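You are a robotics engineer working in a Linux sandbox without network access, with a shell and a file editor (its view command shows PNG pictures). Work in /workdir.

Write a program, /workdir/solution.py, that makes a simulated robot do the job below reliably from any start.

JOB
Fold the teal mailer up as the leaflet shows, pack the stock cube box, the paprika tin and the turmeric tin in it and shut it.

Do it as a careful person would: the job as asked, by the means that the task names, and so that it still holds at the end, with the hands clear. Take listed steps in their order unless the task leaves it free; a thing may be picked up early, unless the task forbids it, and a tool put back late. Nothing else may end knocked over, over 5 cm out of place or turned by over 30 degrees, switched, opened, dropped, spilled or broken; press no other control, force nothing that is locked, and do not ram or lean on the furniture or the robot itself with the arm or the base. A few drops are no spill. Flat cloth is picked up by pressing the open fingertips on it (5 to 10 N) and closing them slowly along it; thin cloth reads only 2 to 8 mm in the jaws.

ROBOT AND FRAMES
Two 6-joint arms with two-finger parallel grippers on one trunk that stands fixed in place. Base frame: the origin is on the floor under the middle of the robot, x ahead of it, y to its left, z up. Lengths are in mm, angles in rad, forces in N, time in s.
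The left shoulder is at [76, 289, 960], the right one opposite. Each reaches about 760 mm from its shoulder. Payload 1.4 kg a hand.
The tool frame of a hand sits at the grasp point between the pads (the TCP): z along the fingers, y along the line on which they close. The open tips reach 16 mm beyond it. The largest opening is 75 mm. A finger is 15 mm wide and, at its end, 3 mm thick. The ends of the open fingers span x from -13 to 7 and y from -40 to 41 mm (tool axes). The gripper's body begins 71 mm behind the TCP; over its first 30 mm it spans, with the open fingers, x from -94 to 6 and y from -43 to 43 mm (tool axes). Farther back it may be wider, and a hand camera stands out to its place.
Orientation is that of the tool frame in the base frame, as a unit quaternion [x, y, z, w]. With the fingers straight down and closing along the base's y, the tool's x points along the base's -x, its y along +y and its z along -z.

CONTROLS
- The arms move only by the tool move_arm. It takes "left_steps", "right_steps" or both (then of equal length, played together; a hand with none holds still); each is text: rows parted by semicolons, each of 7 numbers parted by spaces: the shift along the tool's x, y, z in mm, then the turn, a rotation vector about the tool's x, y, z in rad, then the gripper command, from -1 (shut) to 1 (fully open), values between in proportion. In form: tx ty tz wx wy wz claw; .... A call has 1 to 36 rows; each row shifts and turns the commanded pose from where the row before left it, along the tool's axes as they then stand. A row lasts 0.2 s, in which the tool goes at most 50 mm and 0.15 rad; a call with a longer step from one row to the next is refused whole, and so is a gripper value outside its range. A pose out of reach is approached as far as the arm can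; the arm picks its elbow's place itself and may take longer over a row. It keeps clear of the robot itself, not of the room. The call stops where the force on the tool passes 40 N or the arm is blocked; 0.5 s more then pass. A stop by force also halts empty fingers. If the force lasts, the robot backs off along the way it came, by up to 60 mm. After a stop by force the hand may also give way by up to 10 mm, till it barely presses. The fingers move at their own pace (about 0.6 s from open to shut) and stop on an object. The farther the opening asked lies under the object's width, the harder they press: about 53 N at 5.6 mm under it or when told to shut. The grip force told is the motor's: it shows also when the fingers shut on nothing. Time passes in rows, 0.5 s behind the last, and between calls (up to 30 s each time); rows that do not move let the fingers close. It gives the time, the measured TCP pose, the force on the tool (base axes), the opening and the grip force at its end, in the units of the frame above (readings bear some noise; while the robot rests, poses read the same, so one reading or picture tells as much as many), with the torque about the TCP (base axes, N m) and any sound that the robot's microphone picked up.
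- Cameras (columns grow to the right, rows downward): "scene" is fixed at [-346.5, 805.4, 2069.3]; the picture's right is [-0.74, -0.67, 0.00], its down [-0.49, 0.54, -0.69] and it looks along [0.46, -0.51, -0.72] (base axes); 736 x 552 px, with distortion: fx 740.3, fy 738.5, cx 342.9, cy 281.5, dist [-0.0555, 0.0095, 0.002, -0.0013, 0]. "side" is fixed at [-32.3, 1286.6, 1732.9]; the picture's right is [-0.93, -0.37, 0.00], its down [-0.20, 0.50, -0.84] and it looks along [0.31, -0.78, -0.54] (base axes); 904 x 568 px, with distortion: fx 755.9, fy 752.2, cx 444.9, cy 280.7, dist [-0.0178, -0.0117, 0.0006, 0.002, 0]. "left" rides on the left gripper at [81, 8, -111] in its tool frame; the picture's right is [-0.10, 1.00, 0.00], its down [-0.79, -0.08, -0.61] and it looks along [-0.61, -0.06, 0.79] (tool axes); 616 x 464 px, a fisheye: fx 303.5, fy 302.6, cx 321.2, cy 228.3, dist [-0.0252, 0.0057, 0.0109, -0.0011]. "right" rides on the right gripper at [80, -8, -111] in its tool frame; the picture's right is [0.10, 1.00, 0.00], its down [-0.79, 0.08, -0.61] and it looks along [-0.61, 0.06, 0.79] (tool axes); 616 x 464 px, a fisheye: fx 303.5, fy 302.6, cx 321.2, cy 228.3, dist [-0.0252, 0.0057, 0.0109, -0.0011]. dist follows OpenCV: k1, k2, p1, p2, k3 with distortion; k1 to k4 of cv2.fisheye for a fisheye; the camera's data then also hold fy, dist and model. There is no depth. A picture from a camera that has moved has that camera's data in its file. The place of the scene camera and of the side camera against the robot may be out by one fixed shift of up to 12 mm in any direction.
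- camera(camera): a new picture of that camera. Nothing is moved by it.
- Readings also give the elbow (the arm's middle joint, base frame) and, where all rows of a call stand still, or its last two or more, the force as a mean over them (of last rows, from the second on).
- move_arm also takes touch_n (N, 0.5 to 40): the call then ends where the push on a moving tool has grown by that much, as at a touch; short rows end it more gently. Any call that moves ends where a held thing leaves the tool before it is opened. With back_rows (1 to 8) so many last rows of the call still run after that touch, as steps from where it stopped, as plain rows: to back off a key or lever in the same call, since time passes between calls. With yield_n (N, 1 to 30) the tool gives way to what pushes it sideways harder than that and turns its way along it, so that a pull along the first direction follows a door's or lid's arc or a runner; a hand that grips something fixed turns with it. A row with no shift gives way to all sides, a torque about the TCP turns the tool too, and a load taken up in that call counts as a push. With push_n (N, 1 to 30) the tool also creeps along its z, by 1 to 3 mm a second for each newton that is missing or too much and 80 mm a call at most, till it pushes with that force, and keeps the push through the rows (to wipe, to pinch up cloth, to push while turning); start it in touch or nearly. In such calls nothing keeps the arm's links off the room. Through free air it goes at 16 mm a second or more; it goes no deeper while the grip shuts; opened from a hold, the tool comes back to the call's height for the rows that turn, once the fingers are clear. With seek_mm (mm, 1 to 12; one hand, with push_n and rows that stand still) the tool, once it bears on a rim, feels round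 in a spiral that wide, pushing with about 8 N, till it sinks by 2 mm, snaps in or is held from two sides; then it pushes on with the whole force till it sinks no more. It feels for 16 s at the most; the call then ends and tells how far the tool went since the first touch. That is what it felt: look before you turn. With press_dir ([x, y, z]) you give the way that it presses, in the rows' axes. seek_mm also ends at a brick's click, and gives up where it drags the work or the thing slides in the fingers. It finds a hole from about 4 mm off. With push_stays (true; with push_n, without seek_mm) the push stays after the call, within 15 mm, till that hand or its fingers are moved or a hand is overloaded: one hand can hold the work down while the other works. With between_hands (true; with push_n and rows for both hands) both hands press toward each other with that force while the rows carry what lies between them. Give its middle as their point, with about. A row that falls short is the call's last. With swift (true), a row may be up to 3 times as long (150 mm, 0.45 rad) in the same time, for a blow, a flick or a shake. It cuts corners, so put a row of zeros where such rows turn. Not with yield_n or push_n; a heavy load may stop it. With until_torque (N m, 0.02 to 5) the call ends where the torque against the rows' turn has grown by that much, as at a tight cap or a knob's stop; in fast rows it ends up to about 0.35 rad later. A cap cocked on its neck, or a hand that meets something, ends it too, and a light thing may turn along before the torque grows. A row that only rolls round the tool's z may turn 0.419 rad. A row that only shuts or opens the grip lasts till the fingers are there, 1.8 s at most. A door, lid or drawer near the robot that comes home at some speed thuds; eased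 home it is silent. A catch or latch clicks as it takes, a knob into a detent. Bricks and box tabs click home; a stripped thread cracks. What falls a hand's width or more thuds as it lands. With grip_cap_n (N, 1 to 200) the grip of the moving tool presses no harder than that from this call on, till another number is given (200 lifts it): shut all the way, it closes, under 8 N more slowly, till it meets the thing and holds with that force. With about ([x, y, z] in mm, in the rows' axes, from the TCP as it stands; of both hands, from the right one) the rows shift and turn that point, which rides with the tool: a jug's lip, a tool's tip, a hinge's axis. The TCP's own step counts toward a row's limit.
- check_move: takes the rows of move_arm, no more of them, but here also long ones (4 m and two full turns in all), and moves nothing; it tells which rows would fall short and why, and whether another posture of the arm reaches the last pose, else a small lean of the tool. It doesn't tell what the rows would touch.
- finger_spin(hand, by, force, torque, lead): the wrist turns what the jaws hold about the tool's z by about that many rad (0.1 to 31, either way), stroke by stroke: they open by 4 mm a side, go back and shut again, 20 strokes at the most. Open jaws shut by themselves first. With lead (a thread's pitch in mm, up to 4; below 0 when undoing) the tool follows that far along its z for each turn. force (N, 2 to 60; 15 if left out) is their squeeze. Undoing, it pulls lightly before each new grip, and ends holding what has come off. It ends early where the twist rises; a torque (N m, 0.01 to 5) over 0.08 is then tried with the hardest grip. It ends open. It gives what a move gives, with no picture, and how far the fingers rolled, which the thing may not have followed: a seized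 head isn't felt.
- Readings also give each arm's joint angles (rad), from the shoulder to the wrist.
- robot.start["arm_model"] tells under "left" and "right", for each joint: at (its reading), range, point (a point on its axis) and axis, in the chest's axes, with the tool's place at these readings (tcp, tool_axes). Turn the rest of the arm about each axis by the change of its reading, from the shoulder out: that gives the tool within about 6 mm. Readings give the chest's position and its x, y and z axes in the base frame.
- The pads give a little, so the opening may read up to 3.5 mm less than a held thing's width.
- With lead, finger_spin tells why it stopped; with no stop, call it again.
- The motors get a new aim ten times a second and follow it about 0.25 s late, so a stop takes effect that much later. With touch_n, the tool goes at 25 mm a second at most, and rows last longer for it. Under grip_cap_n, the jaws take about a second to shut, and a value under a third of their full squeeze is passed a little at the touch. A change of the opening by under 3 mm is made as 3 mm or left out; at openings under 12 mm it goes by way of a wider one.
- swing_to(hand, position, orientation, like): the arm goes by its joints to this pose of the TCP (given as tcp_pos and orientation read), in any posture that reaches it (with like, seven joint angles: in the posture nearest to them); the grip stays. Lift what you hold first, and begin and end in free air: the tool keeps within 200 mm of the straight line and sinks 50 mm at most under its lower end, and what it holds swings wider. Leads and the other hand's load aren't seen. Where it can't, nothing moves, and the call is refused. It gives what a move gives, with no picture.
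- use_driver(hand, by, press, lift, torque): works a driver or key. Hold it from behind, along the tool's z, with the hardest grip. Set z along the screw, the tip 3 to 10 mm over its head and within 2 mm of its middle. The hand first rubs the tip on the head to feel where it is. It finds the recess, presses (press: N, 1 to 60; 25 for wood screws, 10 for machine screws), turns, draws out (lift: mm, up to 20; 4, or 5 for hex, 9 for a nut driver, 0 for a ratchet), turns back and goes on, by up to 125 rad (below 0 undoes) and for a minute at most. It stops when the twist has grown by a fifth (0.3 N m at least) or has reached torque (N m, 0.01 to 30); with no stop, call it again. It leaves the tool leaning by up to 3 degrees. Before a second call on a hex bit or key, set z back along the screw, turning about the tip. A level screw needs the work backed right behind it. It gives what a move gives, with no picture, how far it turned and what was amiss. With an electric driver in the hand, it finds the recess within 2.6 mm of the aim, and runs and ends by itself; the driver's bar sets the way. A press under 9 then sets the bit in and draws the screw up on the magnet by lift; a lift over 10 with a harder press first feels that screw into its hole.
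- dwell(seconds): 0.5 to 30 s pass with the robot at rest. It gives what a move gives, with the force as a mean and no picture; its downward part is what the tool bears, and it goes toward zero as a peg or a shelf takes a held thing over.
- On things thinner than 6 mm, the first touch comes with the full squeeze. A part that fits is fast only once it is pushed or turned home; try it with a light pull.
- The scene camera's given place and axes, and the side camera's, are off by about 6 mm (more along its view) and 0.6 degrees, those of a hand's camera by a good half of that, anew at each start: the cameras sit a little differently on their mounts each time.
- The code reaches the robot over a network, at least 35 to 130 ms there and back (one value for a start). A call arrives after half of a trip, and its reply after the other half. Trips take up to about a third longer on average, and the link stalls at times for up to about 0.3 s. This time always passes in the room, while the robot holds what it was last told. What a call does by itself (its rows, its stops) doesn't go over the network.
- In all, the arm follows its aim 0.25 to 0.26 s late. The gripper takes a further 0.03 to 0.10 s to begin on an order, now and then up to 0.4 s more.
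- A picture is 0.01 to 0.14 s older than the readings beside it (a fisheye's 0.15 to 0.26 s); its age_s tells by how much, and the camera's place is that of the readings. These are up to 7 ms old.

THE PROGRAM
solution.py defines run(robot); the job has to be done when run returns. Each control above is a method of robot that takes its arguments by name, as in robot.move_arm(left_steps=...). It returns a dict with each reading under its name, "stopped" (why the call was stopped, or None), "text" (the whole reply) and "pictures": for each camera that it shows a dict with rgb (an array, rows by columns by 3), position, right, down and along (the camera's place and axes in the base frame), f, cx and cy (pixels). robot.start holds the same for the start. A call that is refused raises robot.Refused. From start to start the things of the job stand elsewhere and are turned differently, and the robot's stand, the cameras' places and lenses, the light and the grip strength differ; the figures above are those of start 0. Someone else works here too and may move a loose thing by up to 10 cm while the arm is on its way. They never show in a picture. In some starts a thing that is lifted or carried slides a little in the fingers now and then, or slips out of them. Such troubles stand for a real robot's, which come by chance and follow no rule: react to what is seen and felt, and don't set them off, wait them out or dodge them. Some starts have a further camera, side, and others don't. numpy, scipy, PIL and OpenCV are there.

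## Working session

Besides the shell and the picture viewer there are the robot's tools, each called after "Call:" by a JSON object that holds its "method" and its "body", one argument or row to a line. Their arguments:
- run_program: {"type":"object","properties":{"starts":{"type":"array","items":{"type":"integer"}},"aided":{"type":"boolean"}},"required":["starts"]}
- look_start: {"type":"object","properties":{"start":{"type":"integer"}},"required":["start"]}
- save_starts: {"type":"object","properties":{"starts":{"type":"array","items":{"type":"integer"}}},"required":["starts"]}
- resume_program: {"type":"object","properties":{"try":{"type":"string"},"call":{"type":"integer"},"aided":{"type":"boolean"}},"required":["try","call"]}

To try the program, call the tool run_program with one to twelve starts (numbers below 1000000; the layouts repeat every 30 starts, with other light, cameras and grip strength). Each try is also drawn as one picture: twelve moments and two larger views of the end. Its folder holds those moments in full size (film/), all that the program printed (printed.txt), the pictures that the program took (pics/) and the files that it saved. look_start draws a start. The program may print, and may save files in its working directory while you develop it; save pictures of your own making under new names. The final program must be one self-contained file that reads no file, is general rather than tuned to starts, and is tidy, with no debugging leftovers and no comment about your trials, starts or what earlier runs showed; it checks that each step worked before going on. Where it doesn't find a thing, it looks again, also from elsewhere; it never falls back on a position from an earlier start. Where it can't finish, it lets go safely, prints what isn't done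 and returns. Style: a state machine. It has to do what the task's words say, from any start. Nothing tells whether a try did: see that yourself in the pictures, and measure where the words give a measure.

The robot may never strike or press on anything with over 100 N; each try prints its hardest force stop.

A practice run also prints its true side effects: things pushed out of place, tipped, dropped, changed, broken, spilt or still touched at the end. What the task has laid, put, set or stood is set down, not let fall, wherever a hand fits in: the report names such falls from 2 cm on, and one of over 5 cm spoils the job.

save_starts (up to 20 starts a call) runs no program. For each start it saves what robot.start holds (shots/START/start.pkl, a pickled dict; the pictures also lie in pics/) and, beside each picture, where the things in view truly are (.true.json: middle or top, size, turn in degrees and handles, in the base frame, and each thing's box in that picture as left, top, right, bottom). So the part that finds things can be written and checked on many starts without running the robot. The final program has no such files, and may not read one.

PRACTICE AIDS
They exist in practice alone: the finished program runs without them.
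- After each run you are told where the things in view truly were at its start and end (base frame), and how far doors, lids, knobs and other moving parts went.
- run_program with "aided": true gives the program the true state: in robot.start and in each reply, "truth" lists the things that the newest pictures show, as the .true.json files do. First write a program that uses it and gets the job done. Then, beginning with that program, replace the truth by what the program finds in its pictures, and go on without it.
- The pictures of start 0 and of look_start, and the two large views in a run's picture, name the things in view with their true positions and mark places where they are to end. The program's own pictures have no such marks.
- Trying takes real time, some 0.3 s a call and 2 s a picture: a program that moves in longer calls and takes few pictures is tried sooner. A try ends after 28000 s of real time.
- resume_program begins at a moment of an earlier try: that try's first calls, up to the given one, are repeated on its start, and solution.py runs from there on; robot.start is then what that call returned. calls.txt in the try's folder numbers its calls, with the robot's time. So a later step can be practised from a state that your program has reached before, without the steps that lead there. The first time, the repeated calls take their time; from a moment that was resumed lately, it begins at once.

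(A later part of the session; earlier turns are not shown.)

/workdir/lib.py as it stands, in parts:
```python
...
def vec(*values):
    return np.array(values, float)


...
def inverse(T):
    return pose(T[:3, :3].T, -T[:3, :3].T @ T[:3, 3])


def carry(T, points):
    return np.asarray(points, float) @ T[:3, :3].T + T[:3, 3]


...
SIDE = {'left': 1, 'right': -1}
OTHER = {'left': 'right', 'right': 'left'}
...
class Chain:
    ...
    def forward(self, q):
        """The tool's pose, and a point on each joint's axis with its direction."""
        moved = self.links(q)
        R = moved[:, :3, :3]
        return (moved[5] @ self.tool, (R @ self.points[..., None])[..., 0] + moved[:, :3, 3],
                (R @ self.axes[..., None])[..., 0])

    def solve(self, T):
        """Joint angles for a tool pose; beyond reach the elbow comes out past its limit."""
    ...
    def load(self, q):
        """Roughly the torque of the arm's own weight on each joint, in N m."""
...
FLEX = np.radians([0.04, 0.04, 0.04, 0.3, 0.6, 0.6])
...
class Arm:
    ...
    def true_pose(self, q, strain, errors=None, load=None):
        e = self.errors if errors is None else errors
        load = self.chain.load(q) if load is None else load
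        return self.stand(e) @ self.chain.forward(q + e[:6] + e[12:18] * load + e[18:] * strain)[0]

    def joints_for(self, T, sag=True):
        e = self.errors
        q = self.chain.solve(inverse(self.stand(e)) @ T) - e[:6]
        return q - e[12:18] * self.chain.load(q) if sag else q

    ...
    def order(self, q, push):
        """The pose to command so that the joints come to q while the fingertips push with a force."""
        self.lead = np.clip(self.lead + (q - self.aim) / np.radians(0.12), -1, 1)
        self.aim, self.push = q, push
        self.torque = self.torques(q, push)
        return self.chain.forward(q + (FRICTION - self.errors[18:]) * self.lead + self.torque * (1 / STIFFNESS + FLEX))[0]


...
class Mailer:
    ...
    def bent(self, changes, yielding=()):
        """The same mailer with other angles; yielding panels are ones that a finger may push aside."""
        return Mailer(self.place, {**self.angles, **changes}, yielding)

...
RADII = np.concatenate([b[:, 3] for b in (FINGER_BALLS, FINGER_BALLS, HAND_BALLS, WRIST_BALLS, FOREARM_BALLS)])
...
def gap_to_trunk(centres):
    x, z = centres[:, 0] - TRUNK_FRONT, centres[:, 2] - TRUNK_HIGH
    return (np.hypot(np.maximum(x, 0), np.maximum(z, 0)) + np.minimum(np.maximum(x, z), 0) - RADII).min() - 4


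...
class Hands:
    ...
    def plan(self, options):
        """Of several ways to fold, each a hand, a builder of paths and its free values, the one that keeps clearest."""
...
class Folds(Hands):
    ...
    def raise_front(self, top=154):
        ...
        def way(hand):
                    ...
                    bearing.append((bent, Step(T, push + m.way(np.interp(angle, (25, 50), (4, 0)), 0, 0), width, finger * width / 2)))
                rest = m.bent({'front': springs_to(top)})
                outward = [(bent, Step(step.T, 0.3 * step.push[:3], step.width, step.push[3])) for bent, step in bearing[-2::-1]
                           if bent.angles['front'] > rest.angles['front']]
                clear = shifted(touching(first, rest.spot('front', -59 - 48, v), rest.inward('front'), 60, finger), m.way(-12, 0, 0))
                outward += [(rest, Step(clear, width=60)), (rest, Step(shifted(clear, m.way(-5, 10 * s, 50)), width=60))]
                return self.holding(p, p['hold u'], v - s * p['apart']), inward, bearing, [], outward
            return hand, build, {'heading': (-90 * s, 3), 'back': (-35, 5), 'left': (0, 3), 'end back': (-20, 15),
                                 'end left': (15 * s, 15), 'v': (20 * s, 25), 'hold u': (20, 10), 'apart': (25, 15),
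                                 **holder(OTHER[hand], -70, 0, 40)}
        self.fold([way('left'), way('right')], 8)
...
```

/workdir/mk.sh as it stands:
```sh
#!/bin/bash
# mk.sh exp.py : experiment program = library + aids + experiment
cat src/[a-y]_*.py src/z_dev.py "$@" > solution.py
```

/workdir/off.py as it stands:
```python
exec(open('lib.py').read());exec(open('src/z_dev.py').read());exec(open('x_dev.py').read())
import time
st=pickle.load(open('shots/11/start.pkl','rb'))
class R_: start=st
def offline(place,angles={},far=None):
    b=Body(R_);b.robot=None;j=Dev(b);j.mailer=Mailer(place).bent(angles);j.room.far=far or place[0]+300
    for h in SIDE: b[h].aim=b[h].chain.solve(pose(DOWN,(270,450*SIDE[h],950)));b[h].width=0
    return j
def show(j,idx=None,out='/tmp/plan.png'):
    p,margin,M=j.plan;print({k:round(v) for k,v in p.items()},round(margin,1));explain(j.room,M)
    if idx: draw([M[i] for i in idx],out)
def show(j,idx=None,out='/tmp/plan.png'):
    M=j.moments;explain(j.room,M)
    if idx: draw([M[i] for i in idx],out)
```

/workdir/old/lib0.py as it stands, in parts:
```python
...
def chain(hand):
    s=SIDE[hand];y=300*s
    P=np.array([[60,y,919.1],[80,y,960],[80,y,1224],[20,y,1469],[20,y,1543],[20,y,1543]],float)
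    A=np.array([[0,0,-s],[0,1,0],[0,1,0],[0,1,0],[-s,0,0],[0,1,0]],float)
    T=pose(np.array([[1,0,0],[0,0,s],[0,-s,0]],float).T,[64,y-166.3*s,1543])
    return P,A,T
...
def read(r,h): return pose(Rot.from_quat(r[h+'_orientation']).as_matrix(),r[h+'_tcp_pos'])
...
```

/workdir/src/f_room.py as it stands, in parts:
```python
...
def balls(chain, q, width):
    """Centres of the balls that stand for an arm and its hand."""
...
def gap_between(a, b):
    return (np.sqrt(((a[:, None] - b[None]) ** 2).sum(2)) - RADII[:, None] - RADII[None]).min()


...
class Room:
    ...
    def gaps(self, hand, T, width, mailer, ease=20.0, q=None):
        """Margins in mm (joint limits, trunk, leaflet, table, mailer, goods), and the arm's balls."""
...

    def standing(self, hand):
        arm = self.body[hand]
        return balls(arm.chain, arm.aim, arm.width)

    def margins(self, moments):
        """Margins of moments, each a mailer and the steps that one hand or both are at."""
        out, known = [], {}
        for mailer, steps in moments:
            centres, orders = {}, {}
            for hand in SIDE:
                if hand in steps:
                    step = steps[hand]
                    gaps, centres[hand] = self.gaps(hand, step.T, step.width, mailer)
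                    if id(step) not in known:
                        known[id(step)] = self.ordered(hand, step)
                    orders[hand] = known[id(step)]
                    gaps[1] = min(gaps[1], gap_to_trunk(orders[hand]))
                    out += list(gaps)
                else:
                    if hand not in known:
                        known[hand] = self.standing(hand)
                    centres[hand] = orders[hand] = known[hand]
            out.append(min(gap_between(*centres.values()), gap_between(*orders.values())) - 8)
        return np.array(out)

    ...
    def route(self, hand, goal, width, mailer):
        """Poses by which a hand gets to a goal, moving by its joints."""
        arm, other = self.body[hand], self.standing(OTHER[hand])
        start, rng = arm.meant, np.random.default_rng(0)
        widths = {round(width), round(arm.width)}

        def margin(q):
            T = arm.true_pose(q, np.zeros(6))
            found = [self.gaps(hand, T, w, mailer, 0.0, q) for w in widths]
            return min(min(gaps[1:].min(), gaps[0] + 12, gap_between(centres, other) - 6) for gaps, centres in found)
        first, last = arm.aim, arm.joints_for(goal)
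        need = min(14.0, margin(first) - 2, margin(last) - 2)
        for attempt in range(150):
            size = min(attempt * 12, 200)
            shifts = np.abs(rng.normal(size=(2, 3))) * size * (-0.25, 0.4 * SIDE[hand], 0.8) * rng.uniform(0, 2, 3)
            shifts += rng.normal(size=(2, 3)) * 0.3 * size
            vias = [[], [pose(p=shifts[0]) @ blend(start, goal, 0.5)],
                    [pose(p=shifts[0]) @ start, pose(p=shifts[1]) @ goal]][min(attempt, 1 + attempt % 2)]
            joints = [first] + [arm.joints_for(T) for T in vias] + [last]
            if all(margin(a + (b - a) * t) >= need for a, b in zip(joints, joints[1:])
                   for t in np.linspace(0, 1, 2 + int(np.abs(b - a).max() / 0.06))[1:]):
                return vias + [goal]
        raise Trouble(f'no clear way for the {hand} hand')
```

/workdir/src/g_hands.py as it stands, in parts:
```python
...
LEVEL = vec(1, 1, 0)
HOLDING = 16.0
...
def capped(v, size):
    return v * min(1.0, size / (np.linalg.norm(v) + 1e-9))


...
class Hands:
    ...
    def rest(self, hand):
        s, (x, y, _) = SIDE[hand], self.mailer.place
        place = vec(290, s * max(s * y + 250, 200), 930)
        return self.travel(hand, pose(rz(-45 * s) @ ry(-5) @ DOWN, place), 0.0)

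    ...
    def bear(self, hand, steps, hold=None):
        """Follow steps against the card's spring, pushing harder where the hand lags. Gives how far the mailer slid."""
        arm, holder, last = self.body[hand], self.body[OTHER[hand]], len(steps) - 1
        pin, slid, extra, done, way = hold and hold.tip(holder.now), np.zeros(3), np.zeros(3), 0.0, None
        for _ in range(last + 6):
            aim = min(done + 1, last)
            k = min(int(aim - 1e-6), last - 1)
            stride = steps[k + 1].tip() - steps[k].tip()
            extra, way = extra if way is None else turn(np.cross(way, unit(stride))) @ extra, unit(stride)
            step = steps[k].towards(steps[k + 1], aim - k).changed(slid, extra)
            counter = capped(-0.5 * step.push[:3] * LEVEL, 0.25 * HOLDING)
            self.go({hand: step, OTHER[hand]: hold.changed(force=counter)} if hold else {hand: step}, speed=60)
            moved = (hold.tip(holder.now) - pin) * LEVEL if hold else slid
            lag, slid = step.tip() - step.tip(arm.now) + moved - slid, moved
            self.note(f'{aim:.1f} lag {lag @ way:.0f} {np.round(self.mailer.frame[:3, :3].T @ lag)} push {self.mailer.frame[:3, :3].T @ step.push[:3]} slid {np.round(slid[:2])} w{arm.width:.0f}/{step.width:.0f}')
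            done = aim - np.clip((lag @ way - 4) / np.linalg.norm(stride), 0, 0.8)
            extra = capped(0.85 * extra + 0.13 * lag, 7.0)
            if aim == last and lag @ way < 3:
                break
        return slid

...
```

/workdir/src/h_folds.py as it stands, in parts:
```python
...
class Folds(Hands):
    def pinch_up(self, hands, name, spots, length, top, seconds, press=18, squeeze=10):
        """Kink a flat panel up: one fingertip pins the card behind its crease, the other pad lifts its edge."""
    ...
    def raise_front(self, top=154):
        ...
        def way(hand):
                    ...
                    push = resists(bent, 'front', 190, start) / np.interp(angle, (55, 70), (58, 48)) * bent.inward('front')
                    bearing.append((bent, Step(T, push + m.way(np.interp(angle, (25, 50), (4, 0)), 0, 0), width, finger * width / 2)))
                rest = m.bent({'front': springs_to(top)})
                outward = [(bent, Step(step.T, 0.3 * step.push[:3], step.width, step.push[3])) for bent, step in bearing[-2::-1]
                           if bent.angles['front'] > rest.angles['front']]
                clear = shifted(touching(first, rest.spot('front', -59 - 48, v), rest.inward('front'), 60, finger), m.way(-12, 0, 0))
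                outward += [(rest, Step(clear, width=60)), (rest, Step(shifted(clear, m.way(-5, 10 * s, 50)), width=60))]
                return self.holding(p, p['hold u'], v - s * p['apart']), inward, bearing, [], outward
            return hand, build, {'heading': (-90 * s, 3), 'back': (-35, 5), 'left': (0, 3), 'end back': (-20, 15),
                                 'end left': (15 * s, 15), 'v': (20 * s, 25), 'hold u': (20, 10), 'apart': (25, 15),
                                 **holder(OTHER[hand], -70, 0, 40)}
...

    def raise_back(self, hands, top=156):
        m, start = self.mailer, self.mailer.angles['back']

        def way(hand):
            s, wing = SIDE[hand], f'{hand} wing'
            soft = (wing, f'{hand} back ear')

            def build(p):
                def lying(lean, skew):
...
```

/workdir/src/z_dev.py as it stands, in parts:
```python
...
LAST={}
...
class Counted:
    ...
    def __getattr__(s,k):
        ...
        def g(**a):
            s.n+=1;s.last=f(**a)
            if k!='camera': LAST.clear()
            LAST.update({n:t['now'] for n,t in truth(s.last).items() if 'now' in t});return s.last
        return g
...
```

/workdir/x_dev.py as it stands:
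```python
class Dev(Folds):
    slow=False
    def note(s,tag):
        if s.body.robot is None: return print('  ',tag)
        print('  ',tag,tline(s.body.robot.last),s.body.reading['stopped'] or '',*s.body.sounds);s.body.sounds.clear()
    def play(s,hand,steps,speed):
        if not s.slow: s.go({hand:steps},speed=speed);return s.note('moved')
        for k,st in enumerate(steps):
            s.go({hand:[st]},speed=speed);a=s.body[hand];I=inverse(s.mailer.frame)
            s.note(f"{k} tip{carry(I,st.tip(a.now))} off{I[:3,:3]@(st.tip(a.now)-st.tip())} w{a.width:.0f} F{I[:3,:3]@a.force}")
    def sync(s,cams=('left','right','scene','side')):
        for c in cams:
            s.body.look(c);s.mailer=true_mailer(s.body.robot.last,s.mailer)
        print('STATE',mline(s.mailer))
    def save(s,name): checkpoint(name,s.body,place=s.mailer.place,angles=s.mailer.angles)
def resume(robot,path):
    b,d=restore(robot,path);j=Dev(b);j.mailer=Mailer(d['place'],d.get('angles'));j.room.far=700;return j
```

```bash
cd /workdir; cat >> off.py <<'E'
def deep(j,op,seeds=3,tries=900):
    """search harder for each option of an op"""
    got=[];j.fold=lambda options,*a,**k:got.extend(options);op();del j.fold
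    for hand,build,free in got:
        res=[]
        for seed in range(seeds):
            rng=np.random.default_rng(seed);f={k:(a+(rng.normal()*b*.8 if seed else 0),b*1.5) for k,(a,b) in free.items()}
            o=j.room.best;j.room.best=lambda b,f,o=o:o(b,f,tries);n=j.note;j.note=lambda t:res.append(t);j.plan([(hand,build,f)]);del j.room.best,j.note
            print(res[-1],flush=True)
E
cat > /tmp/t.py <<'E'
exec(open('off.py').read())
pl=eval(sys.argv[1])
j=offline(pl,{'left wing':26,'back':90,'front':12});deep(j,j.raise_front,2,700)
E
sed -i "s/'hold u': (20, 10), 'apart': (25, 15)/'hold u': (8, 4), 'apart': (45, 15)/; s/\*\*holder(OTHER\[hand\], -70, 0, 40)/**holder(OTHER[hand], -88, -5, 42, (10, 8, 12))/" src/h_folds.py; cat src/[a-y]_*.py > lib.py
(python3 /tmp/t.py "(376,95,-10)" > /tmp/a.txt & python3 /tmp/t.py "(420,60,5)" > /tmp/b.txt; wait); cat /tmp/a.txt /tmp/b.txt
```

```text
plan left 1.5 heading=-84 back=-37 left=1 end back=-34 end left=39 v=30 hold u=14 apart=63 hold heading=85 hold back=-10 hold left=-37
plan left 4.3 heading=-85 back=-31 left=4 end back=-30 end left=41 v=-4 hold u=11 apart=81 hold heading=89 hold back=-5 hold left=-41
plan right -0.1 heading=88 back=-32 left=-6 end back=-37 end left=-32 v=-31 hold u=14 apart=85 hold heading=-78 hold back=-14 hold left=36
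plan right -0.5 heading=93 back=-34 left=-4 end back=-44 end left=-23 v=-24 hold u=15 apart=88 hold heading=-76 hold back=-15 hold left=39
plan left 5.8 heading=-92 back=-36 left=5 end back=-34 end left=34 v=-36 hold u=12 apart=77 hold heading=103 hold back=-1 hold left=-45
plan left 5.4 heading=-87 back=-36 left=5 end back=-47 end left=31 v=-28 hold u=11 apart=78 hold heading=95 hold back=-5 hold left=-44
plan right 2.3 heading=89 back=-43 left=-4 end back=-19 end left=-39 v=-66 hold u=14 apart=89 hold heading=-101 hold back=-12 hold left=26
plan right -2.0 heading=87 back=-40 left=-2 end back=-42 end left=-29 v=-19 hold u=9 apart=80 hold heading=-79 hold back=-12 hold left=37
```

```bash
cd /workdir; python3 - <<'E'
p='src/g_hands.py';s=open(p).read()
s=s.replace("counter = capped(-0.5 * step.push[:3] * LEVEL, 0.25 * HOLDING)","counter = capped(-0.7 * step.push[:3] * LEVEL - 0.3 * slid, 0.4 * HOLDING)")
open(p,'w').write(s)
p='src/h_folds.py';s=open(p).read()
s=s.replace("def raise_back(self, hands, top=156)","def raise_back(self, hands, top=153)")
s=s.replace("""'end back': (-20, 15),
                                 'end left': (15 * s, 15), 'v': (20 * s, 25), 'hold u': (8, 4), 'apart': (45, 15)""","""'end back': (-35, 10),
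                                 'end left': (35 * s, 10), 'v': (0, 25), 'hold u': (12, 4), 'apart': (60, 12)""")
open(p,'w').write(s)
E
cat > e.py <<'E'
def run(robot):
    j=resume(robot,'035_start11/ck_wing.pkl');j.sync(['side'])
    j.raise_back(['left']);j.rest('left');j.rest('right');j.sync();j.save('back')
    h=j.pinch_up(['left'],'front',[(-59,35)],58,23,5);j.rest(h);j.sync(['side','left','right']);j.save('set')
    for k in range(2):
        j.raise_front();j.rest('left');j.rest('right');j.sync();j.mailer=j.mailer.bent({'front':LAST.get('front wall',j.mailer.angles['front'])});j.save(f'front{k}')
        if j.mailer.angles['front']>80: break
E
python3 - <<'E'
p='/workdir/src/z_dev.py';s=open(p).read()
s=s.replace("            if k!='camera': LAST.clear()\n","")
open(p,'w').write(s)
E
./mk.sh x_dev.py e.py
cat > pr.sh <<'E'
#!/bin/bash
# pr.sh [run] : compact print
d=$(ls -d runs/${1:-*}* | tail -1); sed -e 's/,741,/,/' -e 's/,t0)/)/' -e 's/\.\([0-9]\) / /g' -e 's/  */ /g' $d/printed.txt | cut -c1-${W:-175}
E
chmod +x pr.sh
```

```text
(no output)
```

Call:
{"method": "resume_program", "body": {
  "try": "035_start11",
  "call": 52,
  "aided": true
}}

```text
start 11: the program crashed; ended at 113 s after 20 calls; force stops 0; side effects: kit box back is still touched; kit box lid is still touched; kit box flap is still touched; picture: runs/041_start11/film.png
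truly, at the start (base frame, mm): teal mailer middle [364.0, 84.0, 741.0], turned -96.0 degrees; stock cube box middle [683.0, -249.0, 762.0], turned -71.0 degrees; teal mailer inside top [368.0, 84.0, 743.0], turned -96.0 degrees; paprika tin middle [603.0, -277.0, 762.0], turned -71.0 degrees; turmeric tin middle [523.0, -305.0, 762.0], turned -71.0 degrees; teal mailer front wall middle [277.0, 93.0, 741.0], turned to 0.0 degrees (shut 90.0, open 0.0); teal mailer right front ear middle [265.0, -27.0, 741.0], turned to -0.0 degrees (shut 90.0, open 0.0); teal mailer right outer wall middle [351.0, -43.0, 741.0], turned to -0.0 degrees (shut 90.0, open 0.0); teal mailer right wall top middle [347.0, -75.0, 741.0], turned to 0.0 degrees (shut 90.0, open 0.0); teal mailer right inner wall middle [344.0, -107.0, 741.0], turned to 0.0 degrees (shut 90.0, open 0.0); teal mailer left front ear middle [290.0, 214.0, 741.0], turned to -0.0 degrees (shut 90.0, open 0.0); teal mailer back wall middle [452.0, 75.0, 741.0], turned to -0.0 degrees (shut 90.0, open 0.0); teal mailer right back ear middle [437.0, -45.0, 741.0], turned to 0.0 degrees (shut 90.0, open 0.0); teal mailer left outer wall middle [377.0, 211.0, 741.0], turned to -0.0 degrees (shut 90.0, open 0.0); teal mailer left wall top middle [381.0, 243.0, 741.0], turned to 0.0 degrees (shut 90.0, open 0.0); teal mailer left back ear middle [463.0, 195.0, 741.0], turned to 0.0 degrees (shut 90.0, open 0.0)
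truly, at the end (base frame, mm): teal mailer middle [375.0, 93.0, 741.0], turned -101.0 degrees; stock cube box middle [683.0, -249.0, 762.0], turned -71.0 degrees; teal mailer inside top [379.0, 92.0, 743.0], turned -101.0 degrees; paprika tin middle [603.0, -277.0, 762.0], turned -71.0 degrees; turmeric tin middle [523.0, -305.0, 762.0], turned -71.0 degrees; teal mailer left back ear middle [437.0, 204.0, 762.0], turned to -3.6 degrees (shut 90.0, open 0.0); teal mailer lid middle [352.0, 97.0, 822.0], turned to -2.8 degrees (shut 90.0, open 0.0); teal mailer left lid wing middle [365.0, 203.0, 817.0], turned to 24.5 degrees (shut 90.0, open 0.0); teal mailer front wall middle [289.0, 109.0, 742.0], turned to 0.4 degrees (shut 90.0, open 0.0); teal mailer left outer wall middle [399.0, 218.0, 742.0], turned to 0.0 degrees (shut 90.0, open 0.0); teal mailer back wall middle [412.0, 86.0, 761.0], turned to 137.1 degrees (shut 90.0, open 0.0); teal mailer tuck flap middle [295.0, 108.0, 881.0], turned to 0.2 degrees (shut 90.0, open 0.0); teal mailer left wall top middle [405.0, 250.0, 742.0], turned to -0.0 degrees (shut 90.0, open 0.0); teal mailer left front ear middle [312.0, 228.0, 742.0], turned to 0.1 degrees (shut 90.0, open 0.0); teal mailer left inner wall middle [411.0, 281.0, 742.0], turned to -0.0 degrees (shut 90.0, open 0.0); teal mailer right lid wing middle [331.0, -9.0, 823.0], turned to 0.1 degrees (shut 90.0, open 0.0)
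truly, parts that move: teal mailer front wall turns from 90 (shut) to 0 (open) degrees: 0 at the start, 0 to 0.4 on the way, 0.4 at the end; teal mailer right front ear turns from 90 (shut) to 0 (open) degrees: -0 at the start, -0 to -0 on the way, 0 at the end; teal mailer right outer wall turns from 90 (shut) to 0 (open) degrees: -0 at the start, -0 to 0.5 on the way, 0.5 at the end; teal mailer right wall top turns from 90 (shut) to 0 (open) degrees: 0 at the start, 0 to 0 on the way, -0 at the end; teal mailer right inner wall turns from 90 (shut) to 0 (open) degrees: 0 at the start, 0 to 0 on the way, -0 at the end; teal mailer left front ear turns from 90 (shut) to 0 (open) degrees: -0 at the start, -0 to 0.1 on the way, 0.1 at the end; teal mailer back wall turns from 90 (shut) to 0 (open) degrees: -0 at the start, -0.1 to 137.1 on the way, 137.1 at the end; teal mailer right back ear turns from 90 (shut) to 0 (open) degrees: 0 at the start, 0 to 0 on the way, 0 at the end
41.9 
   5.9 lag 5 [-6. -9. -3.] push [-3.7 -2.5  2.7] slid [ 1. -1.] w0/0 M(376,95,741,-10,t0) B=49.1 lid=6.7 wL=40.1 
   6.8 lag 10 [-9. -7. -6.] push [-4.9 -3.6  0.7] slid [ 1. -2.] w0/0 M(375,93,741,-11,t0) B=63.9 lid=7.0 wL=37.8 
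   7.6 lag 3 [-3. -3.  1.] push [-5.8 -2.6 -1.9] slid [ 1. -2.] w0/0 M(375,93,741,-11,t0) B=81.1 lid=5.1 wL=27.3 
   8.6 lag -9 [5. 5. 9.] push [-6.2 -1.8 -3. ] slid [ 1. -1.] w0/0 M(375,93,741,-11,t0) B=101.7 lid=2.5 wL=25.6 
   9.6 lag -8 [7. 6. 4.] push [-5.5 -0.9 -3. ] slid [ 2. -1.] w0/0 M(375,93,741,-11,t0) B=117.7 wL=25.6 
   10.6 lag -9 [10.  4.  3.] push [-4.3  0.1 -3.8] slid [ 2. -1.] w0/0 M(375,93,741,-11,t0) B=134.2 wL=24.6 
   11.0 lag -5 [7. 3. 0.] push [-2.9  0.7 -3.9] slid [ 2. -1.] w0/0 M(375,93,741,-11,t0) B=135.0 wL=24.5 
   let go M(375,93,741,-11,t0) B=136.8 eLB=-3.2 lid=-3.8 wL=24.5 
Traceback (most recent call last):
  File "solution.py", line 1231, in run
    j.raise_back(['left']);j.rest('left');j.rest('right');j.sync();j.save('back')
    ~~~~~~~~~~~~^^^^^^^^^^
  File "solution.py", line 1079, in raise_back
    self.fold([way(hand) for hand in hands], 8)
    ~~~~~~~~~^^^^^^^^^^^^^^^^^^^^^^^^^^^^^^^^^^
  File "solution.py", line 887, in fold
    vias = self.rest(other)
  File "solution.py", line 842, in rest
    return self.travel(hand, pose(rz(-45 * s) @ ry(-5) @ DOWN, place), 0.0)
           ~~~~~~~~~~~^^^^^^^^^^^^^^^^^^^^^^^^^^^^^^^^^^^^^^^^^^^^^^^^^^^^^
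  File "solution.py", line 836, in travel
    self.follow(hand, vias, width)
    ~~~~~~~~~~~^^^^^^^^^^^^^^^^^^^
  File "solution.py", line 832, in follow
    self.go({hand: [Step(T, width=width) for T in vias]}, speed=200, spin=0.7, by_joints=True, grip_cap_n=GRIP)
    ~~~~~~~^^^^^^^^^^^^^^^^^^^^^^^^^^^^^^^^^^^^^^^^^^^^^^^^^^^^^^^^^^^^^^^^^^^^^^^^^^^^^^^^^^^^^^^^^^^^^^^^^^^^
  File "solution.py", line 828, in go
    if not self.body.move(paths, **options):
           ~~~~~~~~~~~~~~^^^^^^^^^^^^^^^^^^
  File "solution.py", line 444, in move
    return self.play(rows, **options)
           ~~~~~~~~~^^^^^^^^^^^^^^^^^
  File "solution.py", line 416, in play
    raise Trouble(short[0])
<run_path>.Trouble: right hand out of reach, approached as far as the arm can: row 2 (row 2: the arm would meet the other arm; short by 32.0 mm and 0.105 rad)
```

```bash
cd /workdir; python3 - <<'E'
p='src/f_room.py';s=open(p).read()
a=s.index("    def standing");b=s.index("    def margins")
s=s[:a]+'''    def standing(self, hand):
        """The balls of an arm at rest: where it is, and where it is commanded to be."""
        arm = self.body[hand]
        return balls(arm.chain, arm.aim, arm.width), balls(arm.chain, arm.chain.solve(arm.sent), arm.width)

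'''+s[b:]
s=s.replace("centres[hand] = orders[hand] = known[hand]","centres[hand], orders[hand] = known[hand]")
s=s.replace('''        def margin(q):
            T = arm.true_pose(q, np.zeros(6))
            found = [self.gaps(hand, T, w, mailer, 0.0, q) for w in widths]
            return min(min(gaps[1:].min(), gaps[0] + 12, gap_between(centres, other) - 6) for gaps, centres in found)
        first, last = arm.aim, arm.joints_for(goal)
        need = min(14.0, margin(first) - 2, margin(last) - 2)
''','''        def margin(q):
            T = arm.true_pose(q, np.zeros(6))
            found = [self.gaps(hand, T, w, mailer, 0.0, q) for w in widths]
            return np.min([np.r_[gaps, [gap_between(centres, them) - 6 for them in other]] for gaps, centres in found], 0)
        first, last = arm.aim, arm.joints_for(goal)
        need = np.minimum(vec(2, 8, 14, 14, 14, 14, 14, 8), np.minimum(margin(first), margin(last)) - 2)
''')
s=s.replace("if all(margin(a + (b - a) * t) >= need for","if all(all(margin(a + (b - a) * t) >= need) for")
open(p,'w').write(s)
E
./pr.sh | head -8; python3 -c "
from PIL import Image;import glob
f=sorted(glob.glob('runs/041_start11/film/*'));print(f[-4:]);"
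```

```text
STATE (375.5,96.3,-6.7) wL=18
 plan left -2 low lean=54 lean=70 skew=-19 roll=-3 end lean=40 end skew=16 hold u=5 apart=14 hold heading=97 hold back=-48 hold left=-11 M(376,96,742,-7) 
 moved M(376,96,-7) wL=17 
 1 lag 2 [ 0. -1. 1.] push [-0. -2. 0.] slid [-1. 0.] w0/0 M(376,96,-7) wL=37 
 2 lag -0 [-0. 0. 1.] push [ 0 -3 0.2] slid [-1. 0.] w0/0 M(375,96,-8) wL=53 
 3 lag 6 [1. 0. 6.] push [-0 -1 1.8] slid [-1. 1.] w0/0 M(375,96,-8) B=7 lid=2 wL=47 
 3 lag 5 [-2. -2. 5.] push [-1 -1 3.4] slid [-1. 1.] w0/0 M(375,96,-9) B=18 lid=6 wL=42 
 4 lag 3 [-3. -4. 2.] push [-2 -1 3.5] slid [0. 0.] w0/0 M(375,96,-9) B=33 lid=6 wL=41 
['runs/041_start11/film/08_104s.png', 'runs/041_start11/film/09_109s.png', 'runs/041_start11/film/10_109s.png', 'runs/041_start11/film/11_113s.png']
```

```bash
cd /workdir; cat >> off.py <<'E'
class Fake:
    last={};n=0
    def dwell(s,seconds): return None
def fake(j):
    b=j.body;b.robot=Fake();b.hear=lambda r:None;b.reading={'stopped':None};j.quiet=True;b.rows=0
    for h in SIDE: a=b[h];a.q=a.aim.copy();a.sent=a.chain.forward(a.q)[0]
    def play(rows,**o):
        worst=99
        for i in range(len(next(iter(rows.values())))):
            for h,path in rows.items():
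                q,push,claw=path[i];a=b[h];a.sent=a.order(q,push);a.q=q+FLEX*a.torque;a.claw=claw;a.width=(claw+1)*37.5
            B=[j.room.standing(h)[1] for h in SIDE];worst=min(worst,gap_between(*B),*[gap_to_trunk(x)+4 for x in B]);b.rows+=1
        if worst<4: print('   GUARD',round(worst),list(rows))
        return True
    b.play=play;n=j.note;j.note=lambda t:print('  ',t) if t[:4] in('plan','pinc') else None
    return j
E
cat src/[a-y]_*.py > lib.py
cat > /tmp/t.py <<'E'
exec(open('off.py').read())
d=pickle.load(open('runs/036_start11/ck_set.pkl','rb'))
j=offline((375.5,96.3,-6.7),{'left wing':18})
for h in SIDE: j.body[h].errors=d['arms'][h]['errors']
fake(j);o=j.room.route
def route(h,*a):
    t=time.time();v=o(h,*a);print('route',h,[carry(inverse(j.mailer.frame),T[:3,3]) for T in [j.body[h].meant]+v],round(time.time()-t,1));return v
j.room.route=route
j.raise_back(['left']);show(j,[14]);j.rest('left');j.rest('right');print(j.body.rows*.2)
E
python3 /tmp/t.py | cut -c1-220
```

```text
   plan left -4.1 low lean=50 lean=60 skew=-18 roll=6 end lean=48 end skew=27 hold u=7 apart=13 hold heading=95 hold back=-47 hold left=-16
route right [array([ -43.9, -550.2,  209.1]), array([-40.2,  37.4,  57.1])] 0.0
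route left [array([-146.8,  338.8,  208. ]), array([170.7, 186.8,  58. ])] 0.0
route right [array([-40.2,  37.4,  57.2]), array([-211.7,    0.3,  165.4]), array([ -50.3, -304.3,  190. ])] 0.0
   0 l:joint=3
   11 l:card=-4
   12 l:card=6
   14 r:card=-1
   16 l:card=6
   17 l:card=8
route left [array([ 51.5, 166.1, 138.5]), array([-114.1,  238.3,  190. ])] 0.0
route right [array([-40.2,  37.4,  57.2]), array([ -42.2, -136.3,  124.8]), array([ -50.3, -304.3,  190. ])] 0.0
36.800000000000004
```

```bash
cd /workdir; ./mk.sh x_dev.py e.py
```

```text
(no output)
```

Call:
{"method": "resume_program", "body": {
  "try": "035_start11",
  "call": 52,
  "aided": true
}}

```text
start 11: the program crashed; ended at 113 s after 20 calls; force stops 0; side effects: kit box back is still touched; kit box lid is still touched; kit box flap is still touched; picture: runs/042_start11/film.png
truly, at the start (base frame, mm): teal mailer middle [364.0, 84.0, 741.0], turned -96.0 degrees; stock cube box middle [683.0, -249.0, 762.0], turned -71.0 degrees; teal mailer inside top [368.0, 84.0, 743.0], turned -96.0 degrees; paprika tin middle [603.0, -277.0, 762.0], turned -71.0 degrees; turmeric tin middle [523.0, -305.0, 762.0], turned -71.0 degrees; teal mailer front wall middle [277.0, 93.0, 741.0], turned to 0.0 degrees (shut 90.0, open 0.0); teal mailer right front ear middle [265.0, -27.0, 741.0], turned to -0.0 degrees (shut 90.0, open 0.0); teal mailer right outer wall middle [351.0, -43.0, 741.0], turned to -0.0 degrees (shut 90.0, open 0.0); teal mailer right wall top middle [347.0, -75.0, 741.0], turned to 0.0 degrees (shut 90.0, open 0.0); teal mailer right inner wall middle [344.0, -107.0, 741.0], turned to 0.0 degrees (shut 90.0, open 0.0); teal mailer left front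 ear middle [290.0, 214.0, 741.0], turned to -0.0 degrees (shut 90.0, open 0.0); teal mailer back wall middle [452.0, 75.0, 741.0], turned to -0.0 degrees (shut 90.0, open 0.0); teal mailer right back ear middle [437.0, -45.0, 741.0], turned to 0.0 degrees (shut 90.0, open 0.0); teal mailer left outer wall middle [377.0, 211.0, 741.0], turned to -0.0 degrees (shut 90.0, open 0.0); teal mailer left wall top middle [381.0, 243.0, 741.0], turned to 0.0 degrees (shut 90.0, open 0.0); teal mailer left back ear middle [463.0, 195.0, 741.0], turned to 0.0 degrees (shut 90.0, open 0.0)
truly, at the end (base frame, mm): teal mailer middle [373.0, 92.0, 741.0], turned -102.0 degrees; stock cube box middle [683.0, -249.0, 762.0], turned -71.0 degrees; teal mailer inside top [377.0, 91.0, 743.0], turned -102.0 degrees; paprika tin middle [603.0, -277.0, 762.0], turned -71.0 degrees; turmeric tin middle [523.0, -305.0, 762.0], turned -71.0 degrees; teal mailer left back ear middle [437.0, 202.0, 762.0], turned to -4.7 degrees (shut 90.0, open 0.0); teal mailer lid middle [350.0, 97.0, 822.0], turned to -3.8 degrees (shut 90.0, open 0.0); teal mailer left lid wing middle [365.0, 202.0, 816.0], turned to 25.5 degrees (shut 90.0, open 0.0); teal mailer front wall middle [288.0, 110.0, 742.0], turned to 0.5 degrees (shut 90.0, open 0.0); teal mailer left outer wall middle [400.0, 216.0, 742.0], turned to 0.0 degrees (shut 90.0, open 0.0); teal mailer back wall middle [410.0, 84.0, 761.0], turned to 137.8 degrees (shut 90.0, open 0.0); teal mailer tuck flap middle [294.0, 108.0, 881.0], turned to -0.0 degrees (shut 90.0, open 0.0); teal mailer left wall top middle [406.0, 248.0, 742.0], turned to -0.0 degrees (shut 90.0, open 0.0); teal mailer left front ear middle [314.0, 228.0, 742.0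], turned to 0.1 degrees (shut 90.0, open 0.0); teal mailer left inner wall middle [413.0, 279.0, 742.0], turned to -0.0 degrees (shut 90.0, open 0.0); teal mailer right lid wing middle [327.0, -9.0, 823.0], turned to 0.1 degrees (shut 90.0, open 0.0)
truly, parts that move: teal mailer front wall turns from 90 (shut) to 0 (open) degrees: 0 at the start, 0 to 0.5 on the way, 0.5 at the end; teal mailer right front ear turns from 90 (shut) to 0 (open) degrees: -0 at the start, -0 to -0 on the way, 0 at the end; teal mailer right outer wall turns from 90 (shut) to 0 (open) degrees: -0 at the start, -0 to 0.4 on the way, 0.4 at the end; teal mailer right wall top turns from 90 (shut) to 0 (open) degrees: 0 at the start, 0 to 0 on the way, -0 at the end; teal mailer right inner wall turns from 90 (shut) to 0 (open) degrees: 0 at the start, 0 to 0 on the way, -0 at the end; teal mailer left front ear turns from 90 (shut) to 0 (open) degrees: -0 at the start, -0 to 0.1 on the way, 0.1 at the end; teal mailer back wall turns from 90 (shut) to 0 (open) degrees: -0 at the start, -0.1 to 137.8 on the way, 137.8 at the end; teal mailer right back ear turns from 90 (shut) to 0 (open) degrees: 0 at the start, 0 to 0 on the way, 0 at the end
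g 6 [-8. -8. -2.] push [-3.8 -3.2  2.5] slid [ 1. -2.] w0/0 M(376,94,741,-10,t0) B=48.8 lid=6.8 wL=40.6 
   6.8 lag 11 [-11.  -6.  -6.] push [-5.  -4.2  0.5] slid [ 2. -3.] w0/0 M(374,92,741,-11,t0) B=62.7 lid=5.6 wL=39.8 
   7.6 lag 3 [-3. -2.  1.] push [-6.  -3.  -2.2] slid [ 2. -3.] w0/0 M(373,92,741,-12,t0) B=78.1 lid=6.3 wL=30.0 
   8.6 lag -8 [4. 5. 9.] push [-6.3 -1.8 -3.3] slid [ 2. -2.] w0/0 M(373,92,741,-12,t0) B=99.8 lid=2.2 wL=25.5 
   9.6 lag -10 [8. 4. 6.] push [-5.6 -0.9 -3.3] slid [ 2. -3.] w0/0 M(373,92,741,-12,t0) B=117.7 lid=1.7 wL=25.5 
   10.6 lag -10 [11.  6.  3.] push [-4.2 -0.2 -3.9] slid [ 3. -2.] w0/0 M(373,92,741,-12,t0) B=134.0 wL=25.5 
   11.0 lag -4 [ 6.  2. -1.] push [-2.6  0.5 -4. ] slid [ 2. -2.] w0/0 M(373,92,741,-12,t0) B=134.5 wL=25.5 
   let go M(373,92,741,-12,t0) B=137.5 eLB=-4.4 lid=-4.7 wL=25.5 
Traceback (most recent call last):
  File "solution.py", line 1232, in run
    j.raise_back(['left']);j.rest('left');j.rest('right');j.sync();j.save('back')
    ~~~~~~~~~~~~^^^^^^^^^^
  File "solution.py", line 1080, in raise_back
    self.fold([way(hand) for hand in hands], 8)
    ~~~~~~~~~^^^^^^^^^^^^^^^^^^^^^^^^^^^^^^^^^^
  File "solution.py", line 888, in fold
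    vias = self.rest(other)
  File "solution.py", line 843, in rest
    return self.travel(hand, pose(rz(-45 * s) @ ry(-5) @ DOWN, place), 0.0)
           ~~~~~~~~~~~^^^^^^^^^^^^^^^^^^^^^^^^^^^^^^^^^^^^^^^^^^^^^^^^^^^^^
  File "solution.py", line 837, in travel
    self.follow(hand, vias, width)
    ~~~~~~~~~~~^^^^^^^^^^^^^^^^^^^
  File "solution.py", line 833, in follow
    self.go({hand: [Step(T, width=width) for T in vias]}, speed=200, spin=0.7, by_joints=True, grip_cap_n=GRIP)
    ~~~~~~~^^^^^^^^^^^^^^^^^^^^^^^^^^^^^^^^^^^^^^^^^^^^^^^^^^^^^^^^^^^^^^^^^^^^^^^^^^^^^^^^^^^^^^^^^^^^^^^^^^^^
  File "solution.py", line 829, in go
    if not self.body.move(paths, **options):
           ~~~~~~~~~~~~~~^^^^^^^^^^^^^^^^^^
  File "solution.py", line 444, in move
    return self.play(rows, **options)
           ~~~~~~~~~^^^^^^^^^^^^^^^^^
  File "solution.py", line 416, in play
    raise Trouble(short[0])
<run_path>.Trouble: right hand out of reach, approached as far as the arm can: row 2 (row 2: the arm would meet the other arm; short by 31.0 mm and 0.105 rad)
```

```bash
cd /workdir; python3 - <<'E'
p='src/z_dev.py';s=open(p).read()
s=s.replace("""            s.n+=1;s.last=f(**a)
""","""            s.n+=1;s.last=f(**a)
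            if 'out of reach' in s.last['text']: print('SHORT',a,s.last['text'])
""")
open(p,'w').write(s)
E
cat > /tmp/t.py <<'E'
exec(open('off.py').read())
d=pickle.load(open('runs/035_start11/ck_wing.pkl','rb'))
j=offline((375.5,96.3,-6.7),{'left wing':18},700)
for h in SIDE: j.body[h].__dict__.update(d['arms'][h])
fake(j);o=j.room.route
def route(h,*a):
    v=o(h,*a);print('route',h,[carry(inverse(j.mailer.frame),T[:3,3]) for T in [j.body[h].meant]+v])
    arm=j.body[h];q0=arm.aim;q1=arm.joints_for(v[0])
    for t in (0,.1,.2,.3,.5,.7):
        B=balls(arm.chain,q0+(q1-q0)*t,0)
        for X in j.room.standing(OTHER[h]):
            G=np.linalg.norm(B[:,None]-X,axis=2)-RADII[:,None]-RADII;print(t,round(G.min()),np.array(np.unravel_index(G.argmin(),G.shape)),end=' | ')
    print()
    return v
j.room.route=route
j.raise_back(['left']);print(len(RADII))
E
python3 /tmp/t.py | cut -c1-320; grep plan runs/042*/printed.txt
```

```text
   plan left -4.1 low lean=50 lean=60 skew=-18 roll=6 end lean=48 end skew=27 hold u=7 apart=13 hold heading=95 hold back=-47 hold left=-16
route right [array([ -50.3, -304.2,  190. ]), array([-40.2,  37.4,  57.1])]
0 366 [18 13] | 0 366 [18 13] | 0.1 336 [18 13] | 0.1 336 [18 13] | 0.2 305 [18 13] | 0.2 305 [18 13] | 0.3 267 [29 13] | 0.3 267 [29 13] | 0.5 182 [29 13] | 0.5 182 [29 13] | 0.7 103 [29 13] | 0.7 103 [29 13] | 
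route left [array([-114. ,  237.6,  190. ]), array([170.7, 186.8,  58. ])]
0 79 [14 29] | 0 81 [14 29] | 0.1 98 [12 29] | 0.1 100 [12 29] | 0.2 113 [ 6 13] | 0.2 112 [ 6 13] | 0.3 124 [ 6 11] | 0.3 125 [ 6 11] | 0.5 153 [22 29] | 0.5 154 [22 29] | 0.7 159 [23 13] | 0.7 160 [23 13] | 
route right [array([-40.2,  37.4,  57.2]), array([-211.7,    0.3,  165.4]), array([ -50.3, -304.3,  190. ])]
0 42 [6 6] | 0 53 [0 6] | 0.1 58 [6 6] | 0.1 67 [6 6] | 0.2 75 [6 6] | 0.2 83 [6 6] | 0.3 94 [6 6] | 0.3 101 [6 6] | 0.5 130 [13 36] | 0.5 123 [13 36] | 0.7 134 [13 36] | 0.7 130 [13 36] | 
37
   plan left -2.7 low lean=54 lean=70 skew=-19 roll=-3 end lean=40 end skew=16 hold u=5 apart=14 hold heading=97 hold back=-48 hold left=-11 M(376,96,742,-7,t0)  
```

```bash
cd /workdir; tail -5 runs/042_start11/calls.txt; cat >> x_dev.py <<'E'
def guarded(j,f):
    try: f()
    except Trouble as e:
        print('TROUBLE',e);j.save('trouble');print(j.body.reading['text'][:0])
E
cat > e.py <<'E'
def run(robot):
    j=resume(robot,'035_start11/ck_wing.pkl');j.sync(['side'])
    o=j.room.route
    def route(h,*a):
        v=o(h,*a);print('route',h,[carry(inverse(j.mailer.frame),T[:3,3]) for T in [j.body[h].meant]+v]);j.save('route');pickle.dump(v,open('vias.pkl','wb'));return v
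    j.room.route=route
    def f():
        j.raise_back(['left']);j.rest('left');j.rest('right');j.sync();j.save('back')
    guarded(j,f);j.sync()
E
./mk.sh x_dev.py e.py
```

```text
68 107.9 s move_arm
69 108.9 s move_arm
70 109.8 s move_arm
71 112.2 s move_arm
72 113.2 s move_arm
```

Call:
{"method": "resume_program", "body": {
  "try": "035_start11",
  "call": 52,
  "aided": true
}}

```text
start 11: the program ran to its end; ended at 114 s after 24 calls; force stops 0; side effects: kit box back is still touched; kit box lid is still touched; kit box flap is still touched; picture: runs/043_start11/film.png
truly, at the start (base frame, mm): teal mailer middle [364.0, 84.0, 741.0], turned -96.0 degrees; stock cube box middle [683.0, -249.0, 762.0], turned -71.0 degrees; teal mailer inside top [368.0, 84.0, 743.0], turned -96.0 degrees; paprika tin middle [603.0, -277.0, 762.0], turned -71.0 degrees; turmeric tin middle [523.0, -305.0, 762.0], turned -71.0 degrees; teal mailer front wall middle [277.0, 93.0, 741.0], turned to 0.0 degrees (shut 90.0, open 0.0); teal mailer right front ear middle [265.0, -27.0, 741.0], turned to -0.0 degrees (shut 90.0, open 0.0); teal mailer right outer wall middle [351.0, -43.0, 741.0], turned to -0.0 degrees (shut 90.0, open 0.0); teal mailer right wall top middle [347.0, -75.0, 741.0], turned to 0.0 degrees (shut 90.0, open 0.0); teal mailer right inner wall middle [344.0, -107.0, 741.0], turned to 0.0 degrees (shut 90.0, open 0.0); teal mailer left front ear middle [290.0, 214.0, 741.0], turned to -0.0 degrees (shut 90.0, open 0.0); teal mailer back wall middle [452.0, 75.0, 741.0], turned to -0.0 degrees (shut 90.0, open 0.0); teal mailer right back ear middle [437.0, -45.0, 741.0], turned to 0.0 degrees (shut 90.0, open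 0.0); teal mailer left outer wall middle [377.0, 211.0, 741.0], turned to -0.0 degrees (shut 90.0, open 0.0); teal mailer left wall top middle [381.0, 243.0, 741.0], turned to 0.0 degrees (shut 90.0, open 0.0); teal mailer left back ear middle [463.0, 195.0, 741.0], turned to 0.0 degrees (shut 90.0, open 0.0)
truly, at the end (base frame, mm): teal mailer middle [375.0, 92.0, 741.0], turned -101.0 degrees; stock cube box middle [683.0, -249.0, 762.0], turned -71.0 degrees; teal mailer inside top [378.0, 91.0, 743.0], turned -101.0 degrees; paprika tin middle [603.0, -277.0, 762.0], turned -71.0 degrees; turmeric tin middle [523.0, -305.0, 762.0], turned -71.0 degrees; teal mailer left back ear middle [437.0, 203.0, 762.0], turned to -3.5 degrees (shut 90.0, open 0.0); teal mailer lid middle [352.0, 96.0, 822.0], turned to -2.9 degrees (shut 90.0, open 0.0); teal mailer left lid wing middle [365.0, 202.0, 817.0], turned to 25.1 degrees (shut 90.0, open 0.0); teal mailer front wall middle [288.0, 109.0, 742.0], turned to 0.3 degrees (shut 90.0, open 0.0); teal mailer left outer wall middle [399.0, 217.0, 742.0], turned to 0.0 degrees (shut 90.0, open 0.0); teal mailer back wall middle [412.0, 85.0, 761.0], turned to 137.0 degrees (shut 90.0, open 0.0); teal mailer tuck flap middle [295.0, 108.0, 882.0], turned to 0.2 degrees (shut 90.0, open 0.0); teal mailer left wall top middle [405.0, 249.0, 742.0], turned to -0.0 degrees (shut 90.0, open 0.0); teal mailer left front ear middle [313.0, 227.0, 742.0], turned to 0.2 degrees (shut 90.0, open 0.0); teal mailer left inner wall middle [412.0, 280.0, 742.0], turned to -0.0 degrees (shut 90.0, open 0.0); teal mailer right lid wing middle [330.0, -10.0, 823.0], turned to 0.1 degrees (shut 90.0, open 0.0)
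truly, parts that move: teal mailer front wall turns from 90 (shut) to 0 (open) degrees: 0 at the start, 0 to 0.3 on the way, 0.3 at the end; teal mailer right front ear turns from 90 (shut) to 0 (open) degrees: -0 at the start, -0 to -0 on the way, 0 at the end; teal mailer right outer wall turns from 90 (shut) to 0 (open) degrees: -0 at the start, -0 to 0.4 on the way, 0.4 at the end; teal mailer right wall top turns from 90 (shut) to 0 (open) degrees: 0 at the start, 0 to 0 on the way, -0 at the end; teal mailer right inner wall turns from 90 (shut) to 0 (open) degrees: 0 at the start, 0 to 0 on the way, -0 at the end; teal mailer left front ear turns from 90 (shut) to 0 (open) degrees: -0 at the start, -0 to 0.2 on the way, 0.2 at the end; teal mailer back wall turns from 90 (shut) to 0 (open) degrees: -0 at the start, -0.1 to 137 on the way, 137 at the end; teal mailer right back ear turns from 90 (shut) to 0 (open) degrees: 0 at the start, 0 to 0 on the way, 0 at the end
.3 
   11.0 lag -5 [8. 1. 0.] push [-2.6  0.6 -3.9] slid [ 3. -2.] w0/0 M(375,92,741,-11,t0) B=134.6 wL=25.1 
   let go M(375,92,741,-11,t0) B=136.6 eLB=-3.2 lid=-3.9 wL=25.1 
route right [array([-44.1,  40.7,  56.6]), array([-215.4,    3.1,  165.1]), array([ -54. , -302.2,  190. ])]
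CHECKPOINT route call 71
SHORT {'right_steps': '-13.98212 5.50484 -28.83410 -0.07949 -0.01948 0.07302 -1.00000;-5.04883 9.32062 -30.18594 -0.07047 0.00918 0.06464 -1.00000;-0.50942 10.76085 -32.14681 -0.06697 0.02181 0.06566 -1.00000;4.46422 11.48517 -33.69689 -0.06135 0.03367 0.06693 -1.00000;9.72961 11.33486 -34.74894 -0.05375 0.04441 0.06847 -1.00000;15.08980 10.17815 -35.22899 -0.04440 0.05368 0.07030 -1.00000;7.17504 -24.90280 7.22705 -0.01591 0.03065 0.01382 -1.00000;6.61070 -25.11161 7.04036 -0.01591 0.03065 0.01382 -1.00000;17.80134 -43.60350 7.74376 -0.03894 0.04681 0.03586 -1.00000;21.37963 -40.23639 6.05424 -0.04234 0.03811 0.03787 -1.00000;24.44789 -36.38831 4.67765 -0.04470 0.02908 0.03955 -1.00000;26.93745 -32.17485 3.62753 -0.04600 0.01987 0.04091 -1.00000;28.80224 -27.72125 2.91018 -0.04623 0.01058 0.04193 -1.00000;30.02002 -23.15775 2.52459 -0.04538 0.00134 0.04262 -1.00000;30.59266 -18.61479 2.46254 -0.04345 -0.00773 0.04298 -1.00000;30.54549 -14.21829 2.70876 -0.04049 -0.01650 0.04299 -1.00000', 'grip_cap_n': 25.0} time_s: 113.6
left_tcp_pos: [410.6, 162.1, 793.6]
left_orientation: [0.17, 0.929, -0.315, -0.097]
left_ft_force: [-1.4, -0.6, 7.4]
left_ft_torque: [-0.07, 0.04, 0.06]
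left_gripper_width: 0.0
left_grasp_force: 38.8
left_joint angles: [0.141, 0.974, 0.0, 1.316, 1.108, 0.942, -0.304]
left_elbow: [295.9, 266.0, 1107.9]
right_tcp_pos: [315.0, 147.7, 810.3]
right_orientation: [-0.642, 0.658, -0.236, 0.316]
right_ft_force: [-0.6, -1.3, -2.1]
right_ft_torque: [0.02, -0.06, -0.01]
right_gripper_width: 0.0
right_grasp_force: 39.7
right_joint angles: [1.295, 0.976, 0.0, 1.285, 0.485, 2.299, -0.403]
right_elbow: [125.0, -70.0, 1108.1]
right hand out of reach, approached as far as the arm can: row 2 (row 2: the arm would meet the other arm; short by 32.0 mm and 0.105 rad)
right joints allow a turn about the tool's z of: [0.0, -1.571]
chest position: [0.0, -0.0, 959.9]
chest axes: [[1.0, 0.0, 0.0001], [0.0, 1.0, 0.0], [-0.0001, 0.0, 1.0]]
TROUBLE right hand out of reach, approached as far as the arm can: row 2 (row 2: the arm would meet the other arm; short by 32.0 mm and 0.105 rad)
CHECKPOINT trouble call 72

STATE (374.6,92.2,-10.8) B=137 lid=-3 eLB=-4 wL=25
```

```bash
cd /workdir; cat g1.py | cut -c1-260; ls old | head -40; grep -l check_move old/* | head
```

```text
from lib import *
import pickle,re,glob
np.set_printoptions(precision=0,suppress=True,linewidth=200)
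CH={h:Chain(SIDE[h]) for h in SIDE}
def frames(h,T):
    c=CH[h];q=c.solve(T);F=[];A=np.eye(4)
    for p,a,ang in zip(c.points,c.axes,q):
        R=turn(a*ang);A=A@pose(R,p-R@p);F.append(A)
    s=SIDE[h];Mi=np.diag([1,s,1,1.]);O=pose(p=(0,300*s,0))@Mi
    return np.array([F[1]@O,F[2]@O,F[3]@O,F[4]@O,F[5]@c.tool@Mi])   # upper, fore, l4, l5, tool
AA=[];BB=[]
for f in glob.glob('runs/*/guard.pkl'):
    for d in pickle.load(open(f,'rb')):
        m=re.findall(r'(\w+) hand would fall short: [^(]*\(row (\d+): ([^;]*);',d['text']);h=d['mover']
        if any(int(r)==1 for _,r,_ in m) or len(m)>1: continue
        k=int(m[0][1])-1 if m else None;why=m[0][2] if m else ''
        Ts=d['P'][h]
        if k is None: S=[(Ts[-1],0)]
        else: S=[(blend(Ts[k-1],Ts[k],.5),1)]
        for T,lab in S:
            if d['body']:
                if lab and 'body' not in why: continue
                BB.append((frames(h,T),d['width'],lab,SIDE[h]))
            else:
                if lab and 'other' not in why: continue
                o=OTHER[h];AA.append((frames(h,T),frames(o,d['P'][o][0]),d['width'],lab))
pickle.dump((AA,BB),open('guard_data.pkl','wb'));print(len(AA),sum(a[3] for a in AA),len(BB),sum(a[2] for a in BB))
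cam.py
e1.py
e10.py
e11.py
e12.py
e13.py
e14.py
e15.py
e2.py
e3.py
e4.py
e5.py
e6.py
e7.py
e8.py
e9.py
fing.py
fit0.py
lib0.py
t1.py
t10.py
t11.py
t12.py
t2.py
t3.py
t4.py
t5.py
t6.py
t7.py
t8.py
t9.py
old/e11.py
old/e8.py
```

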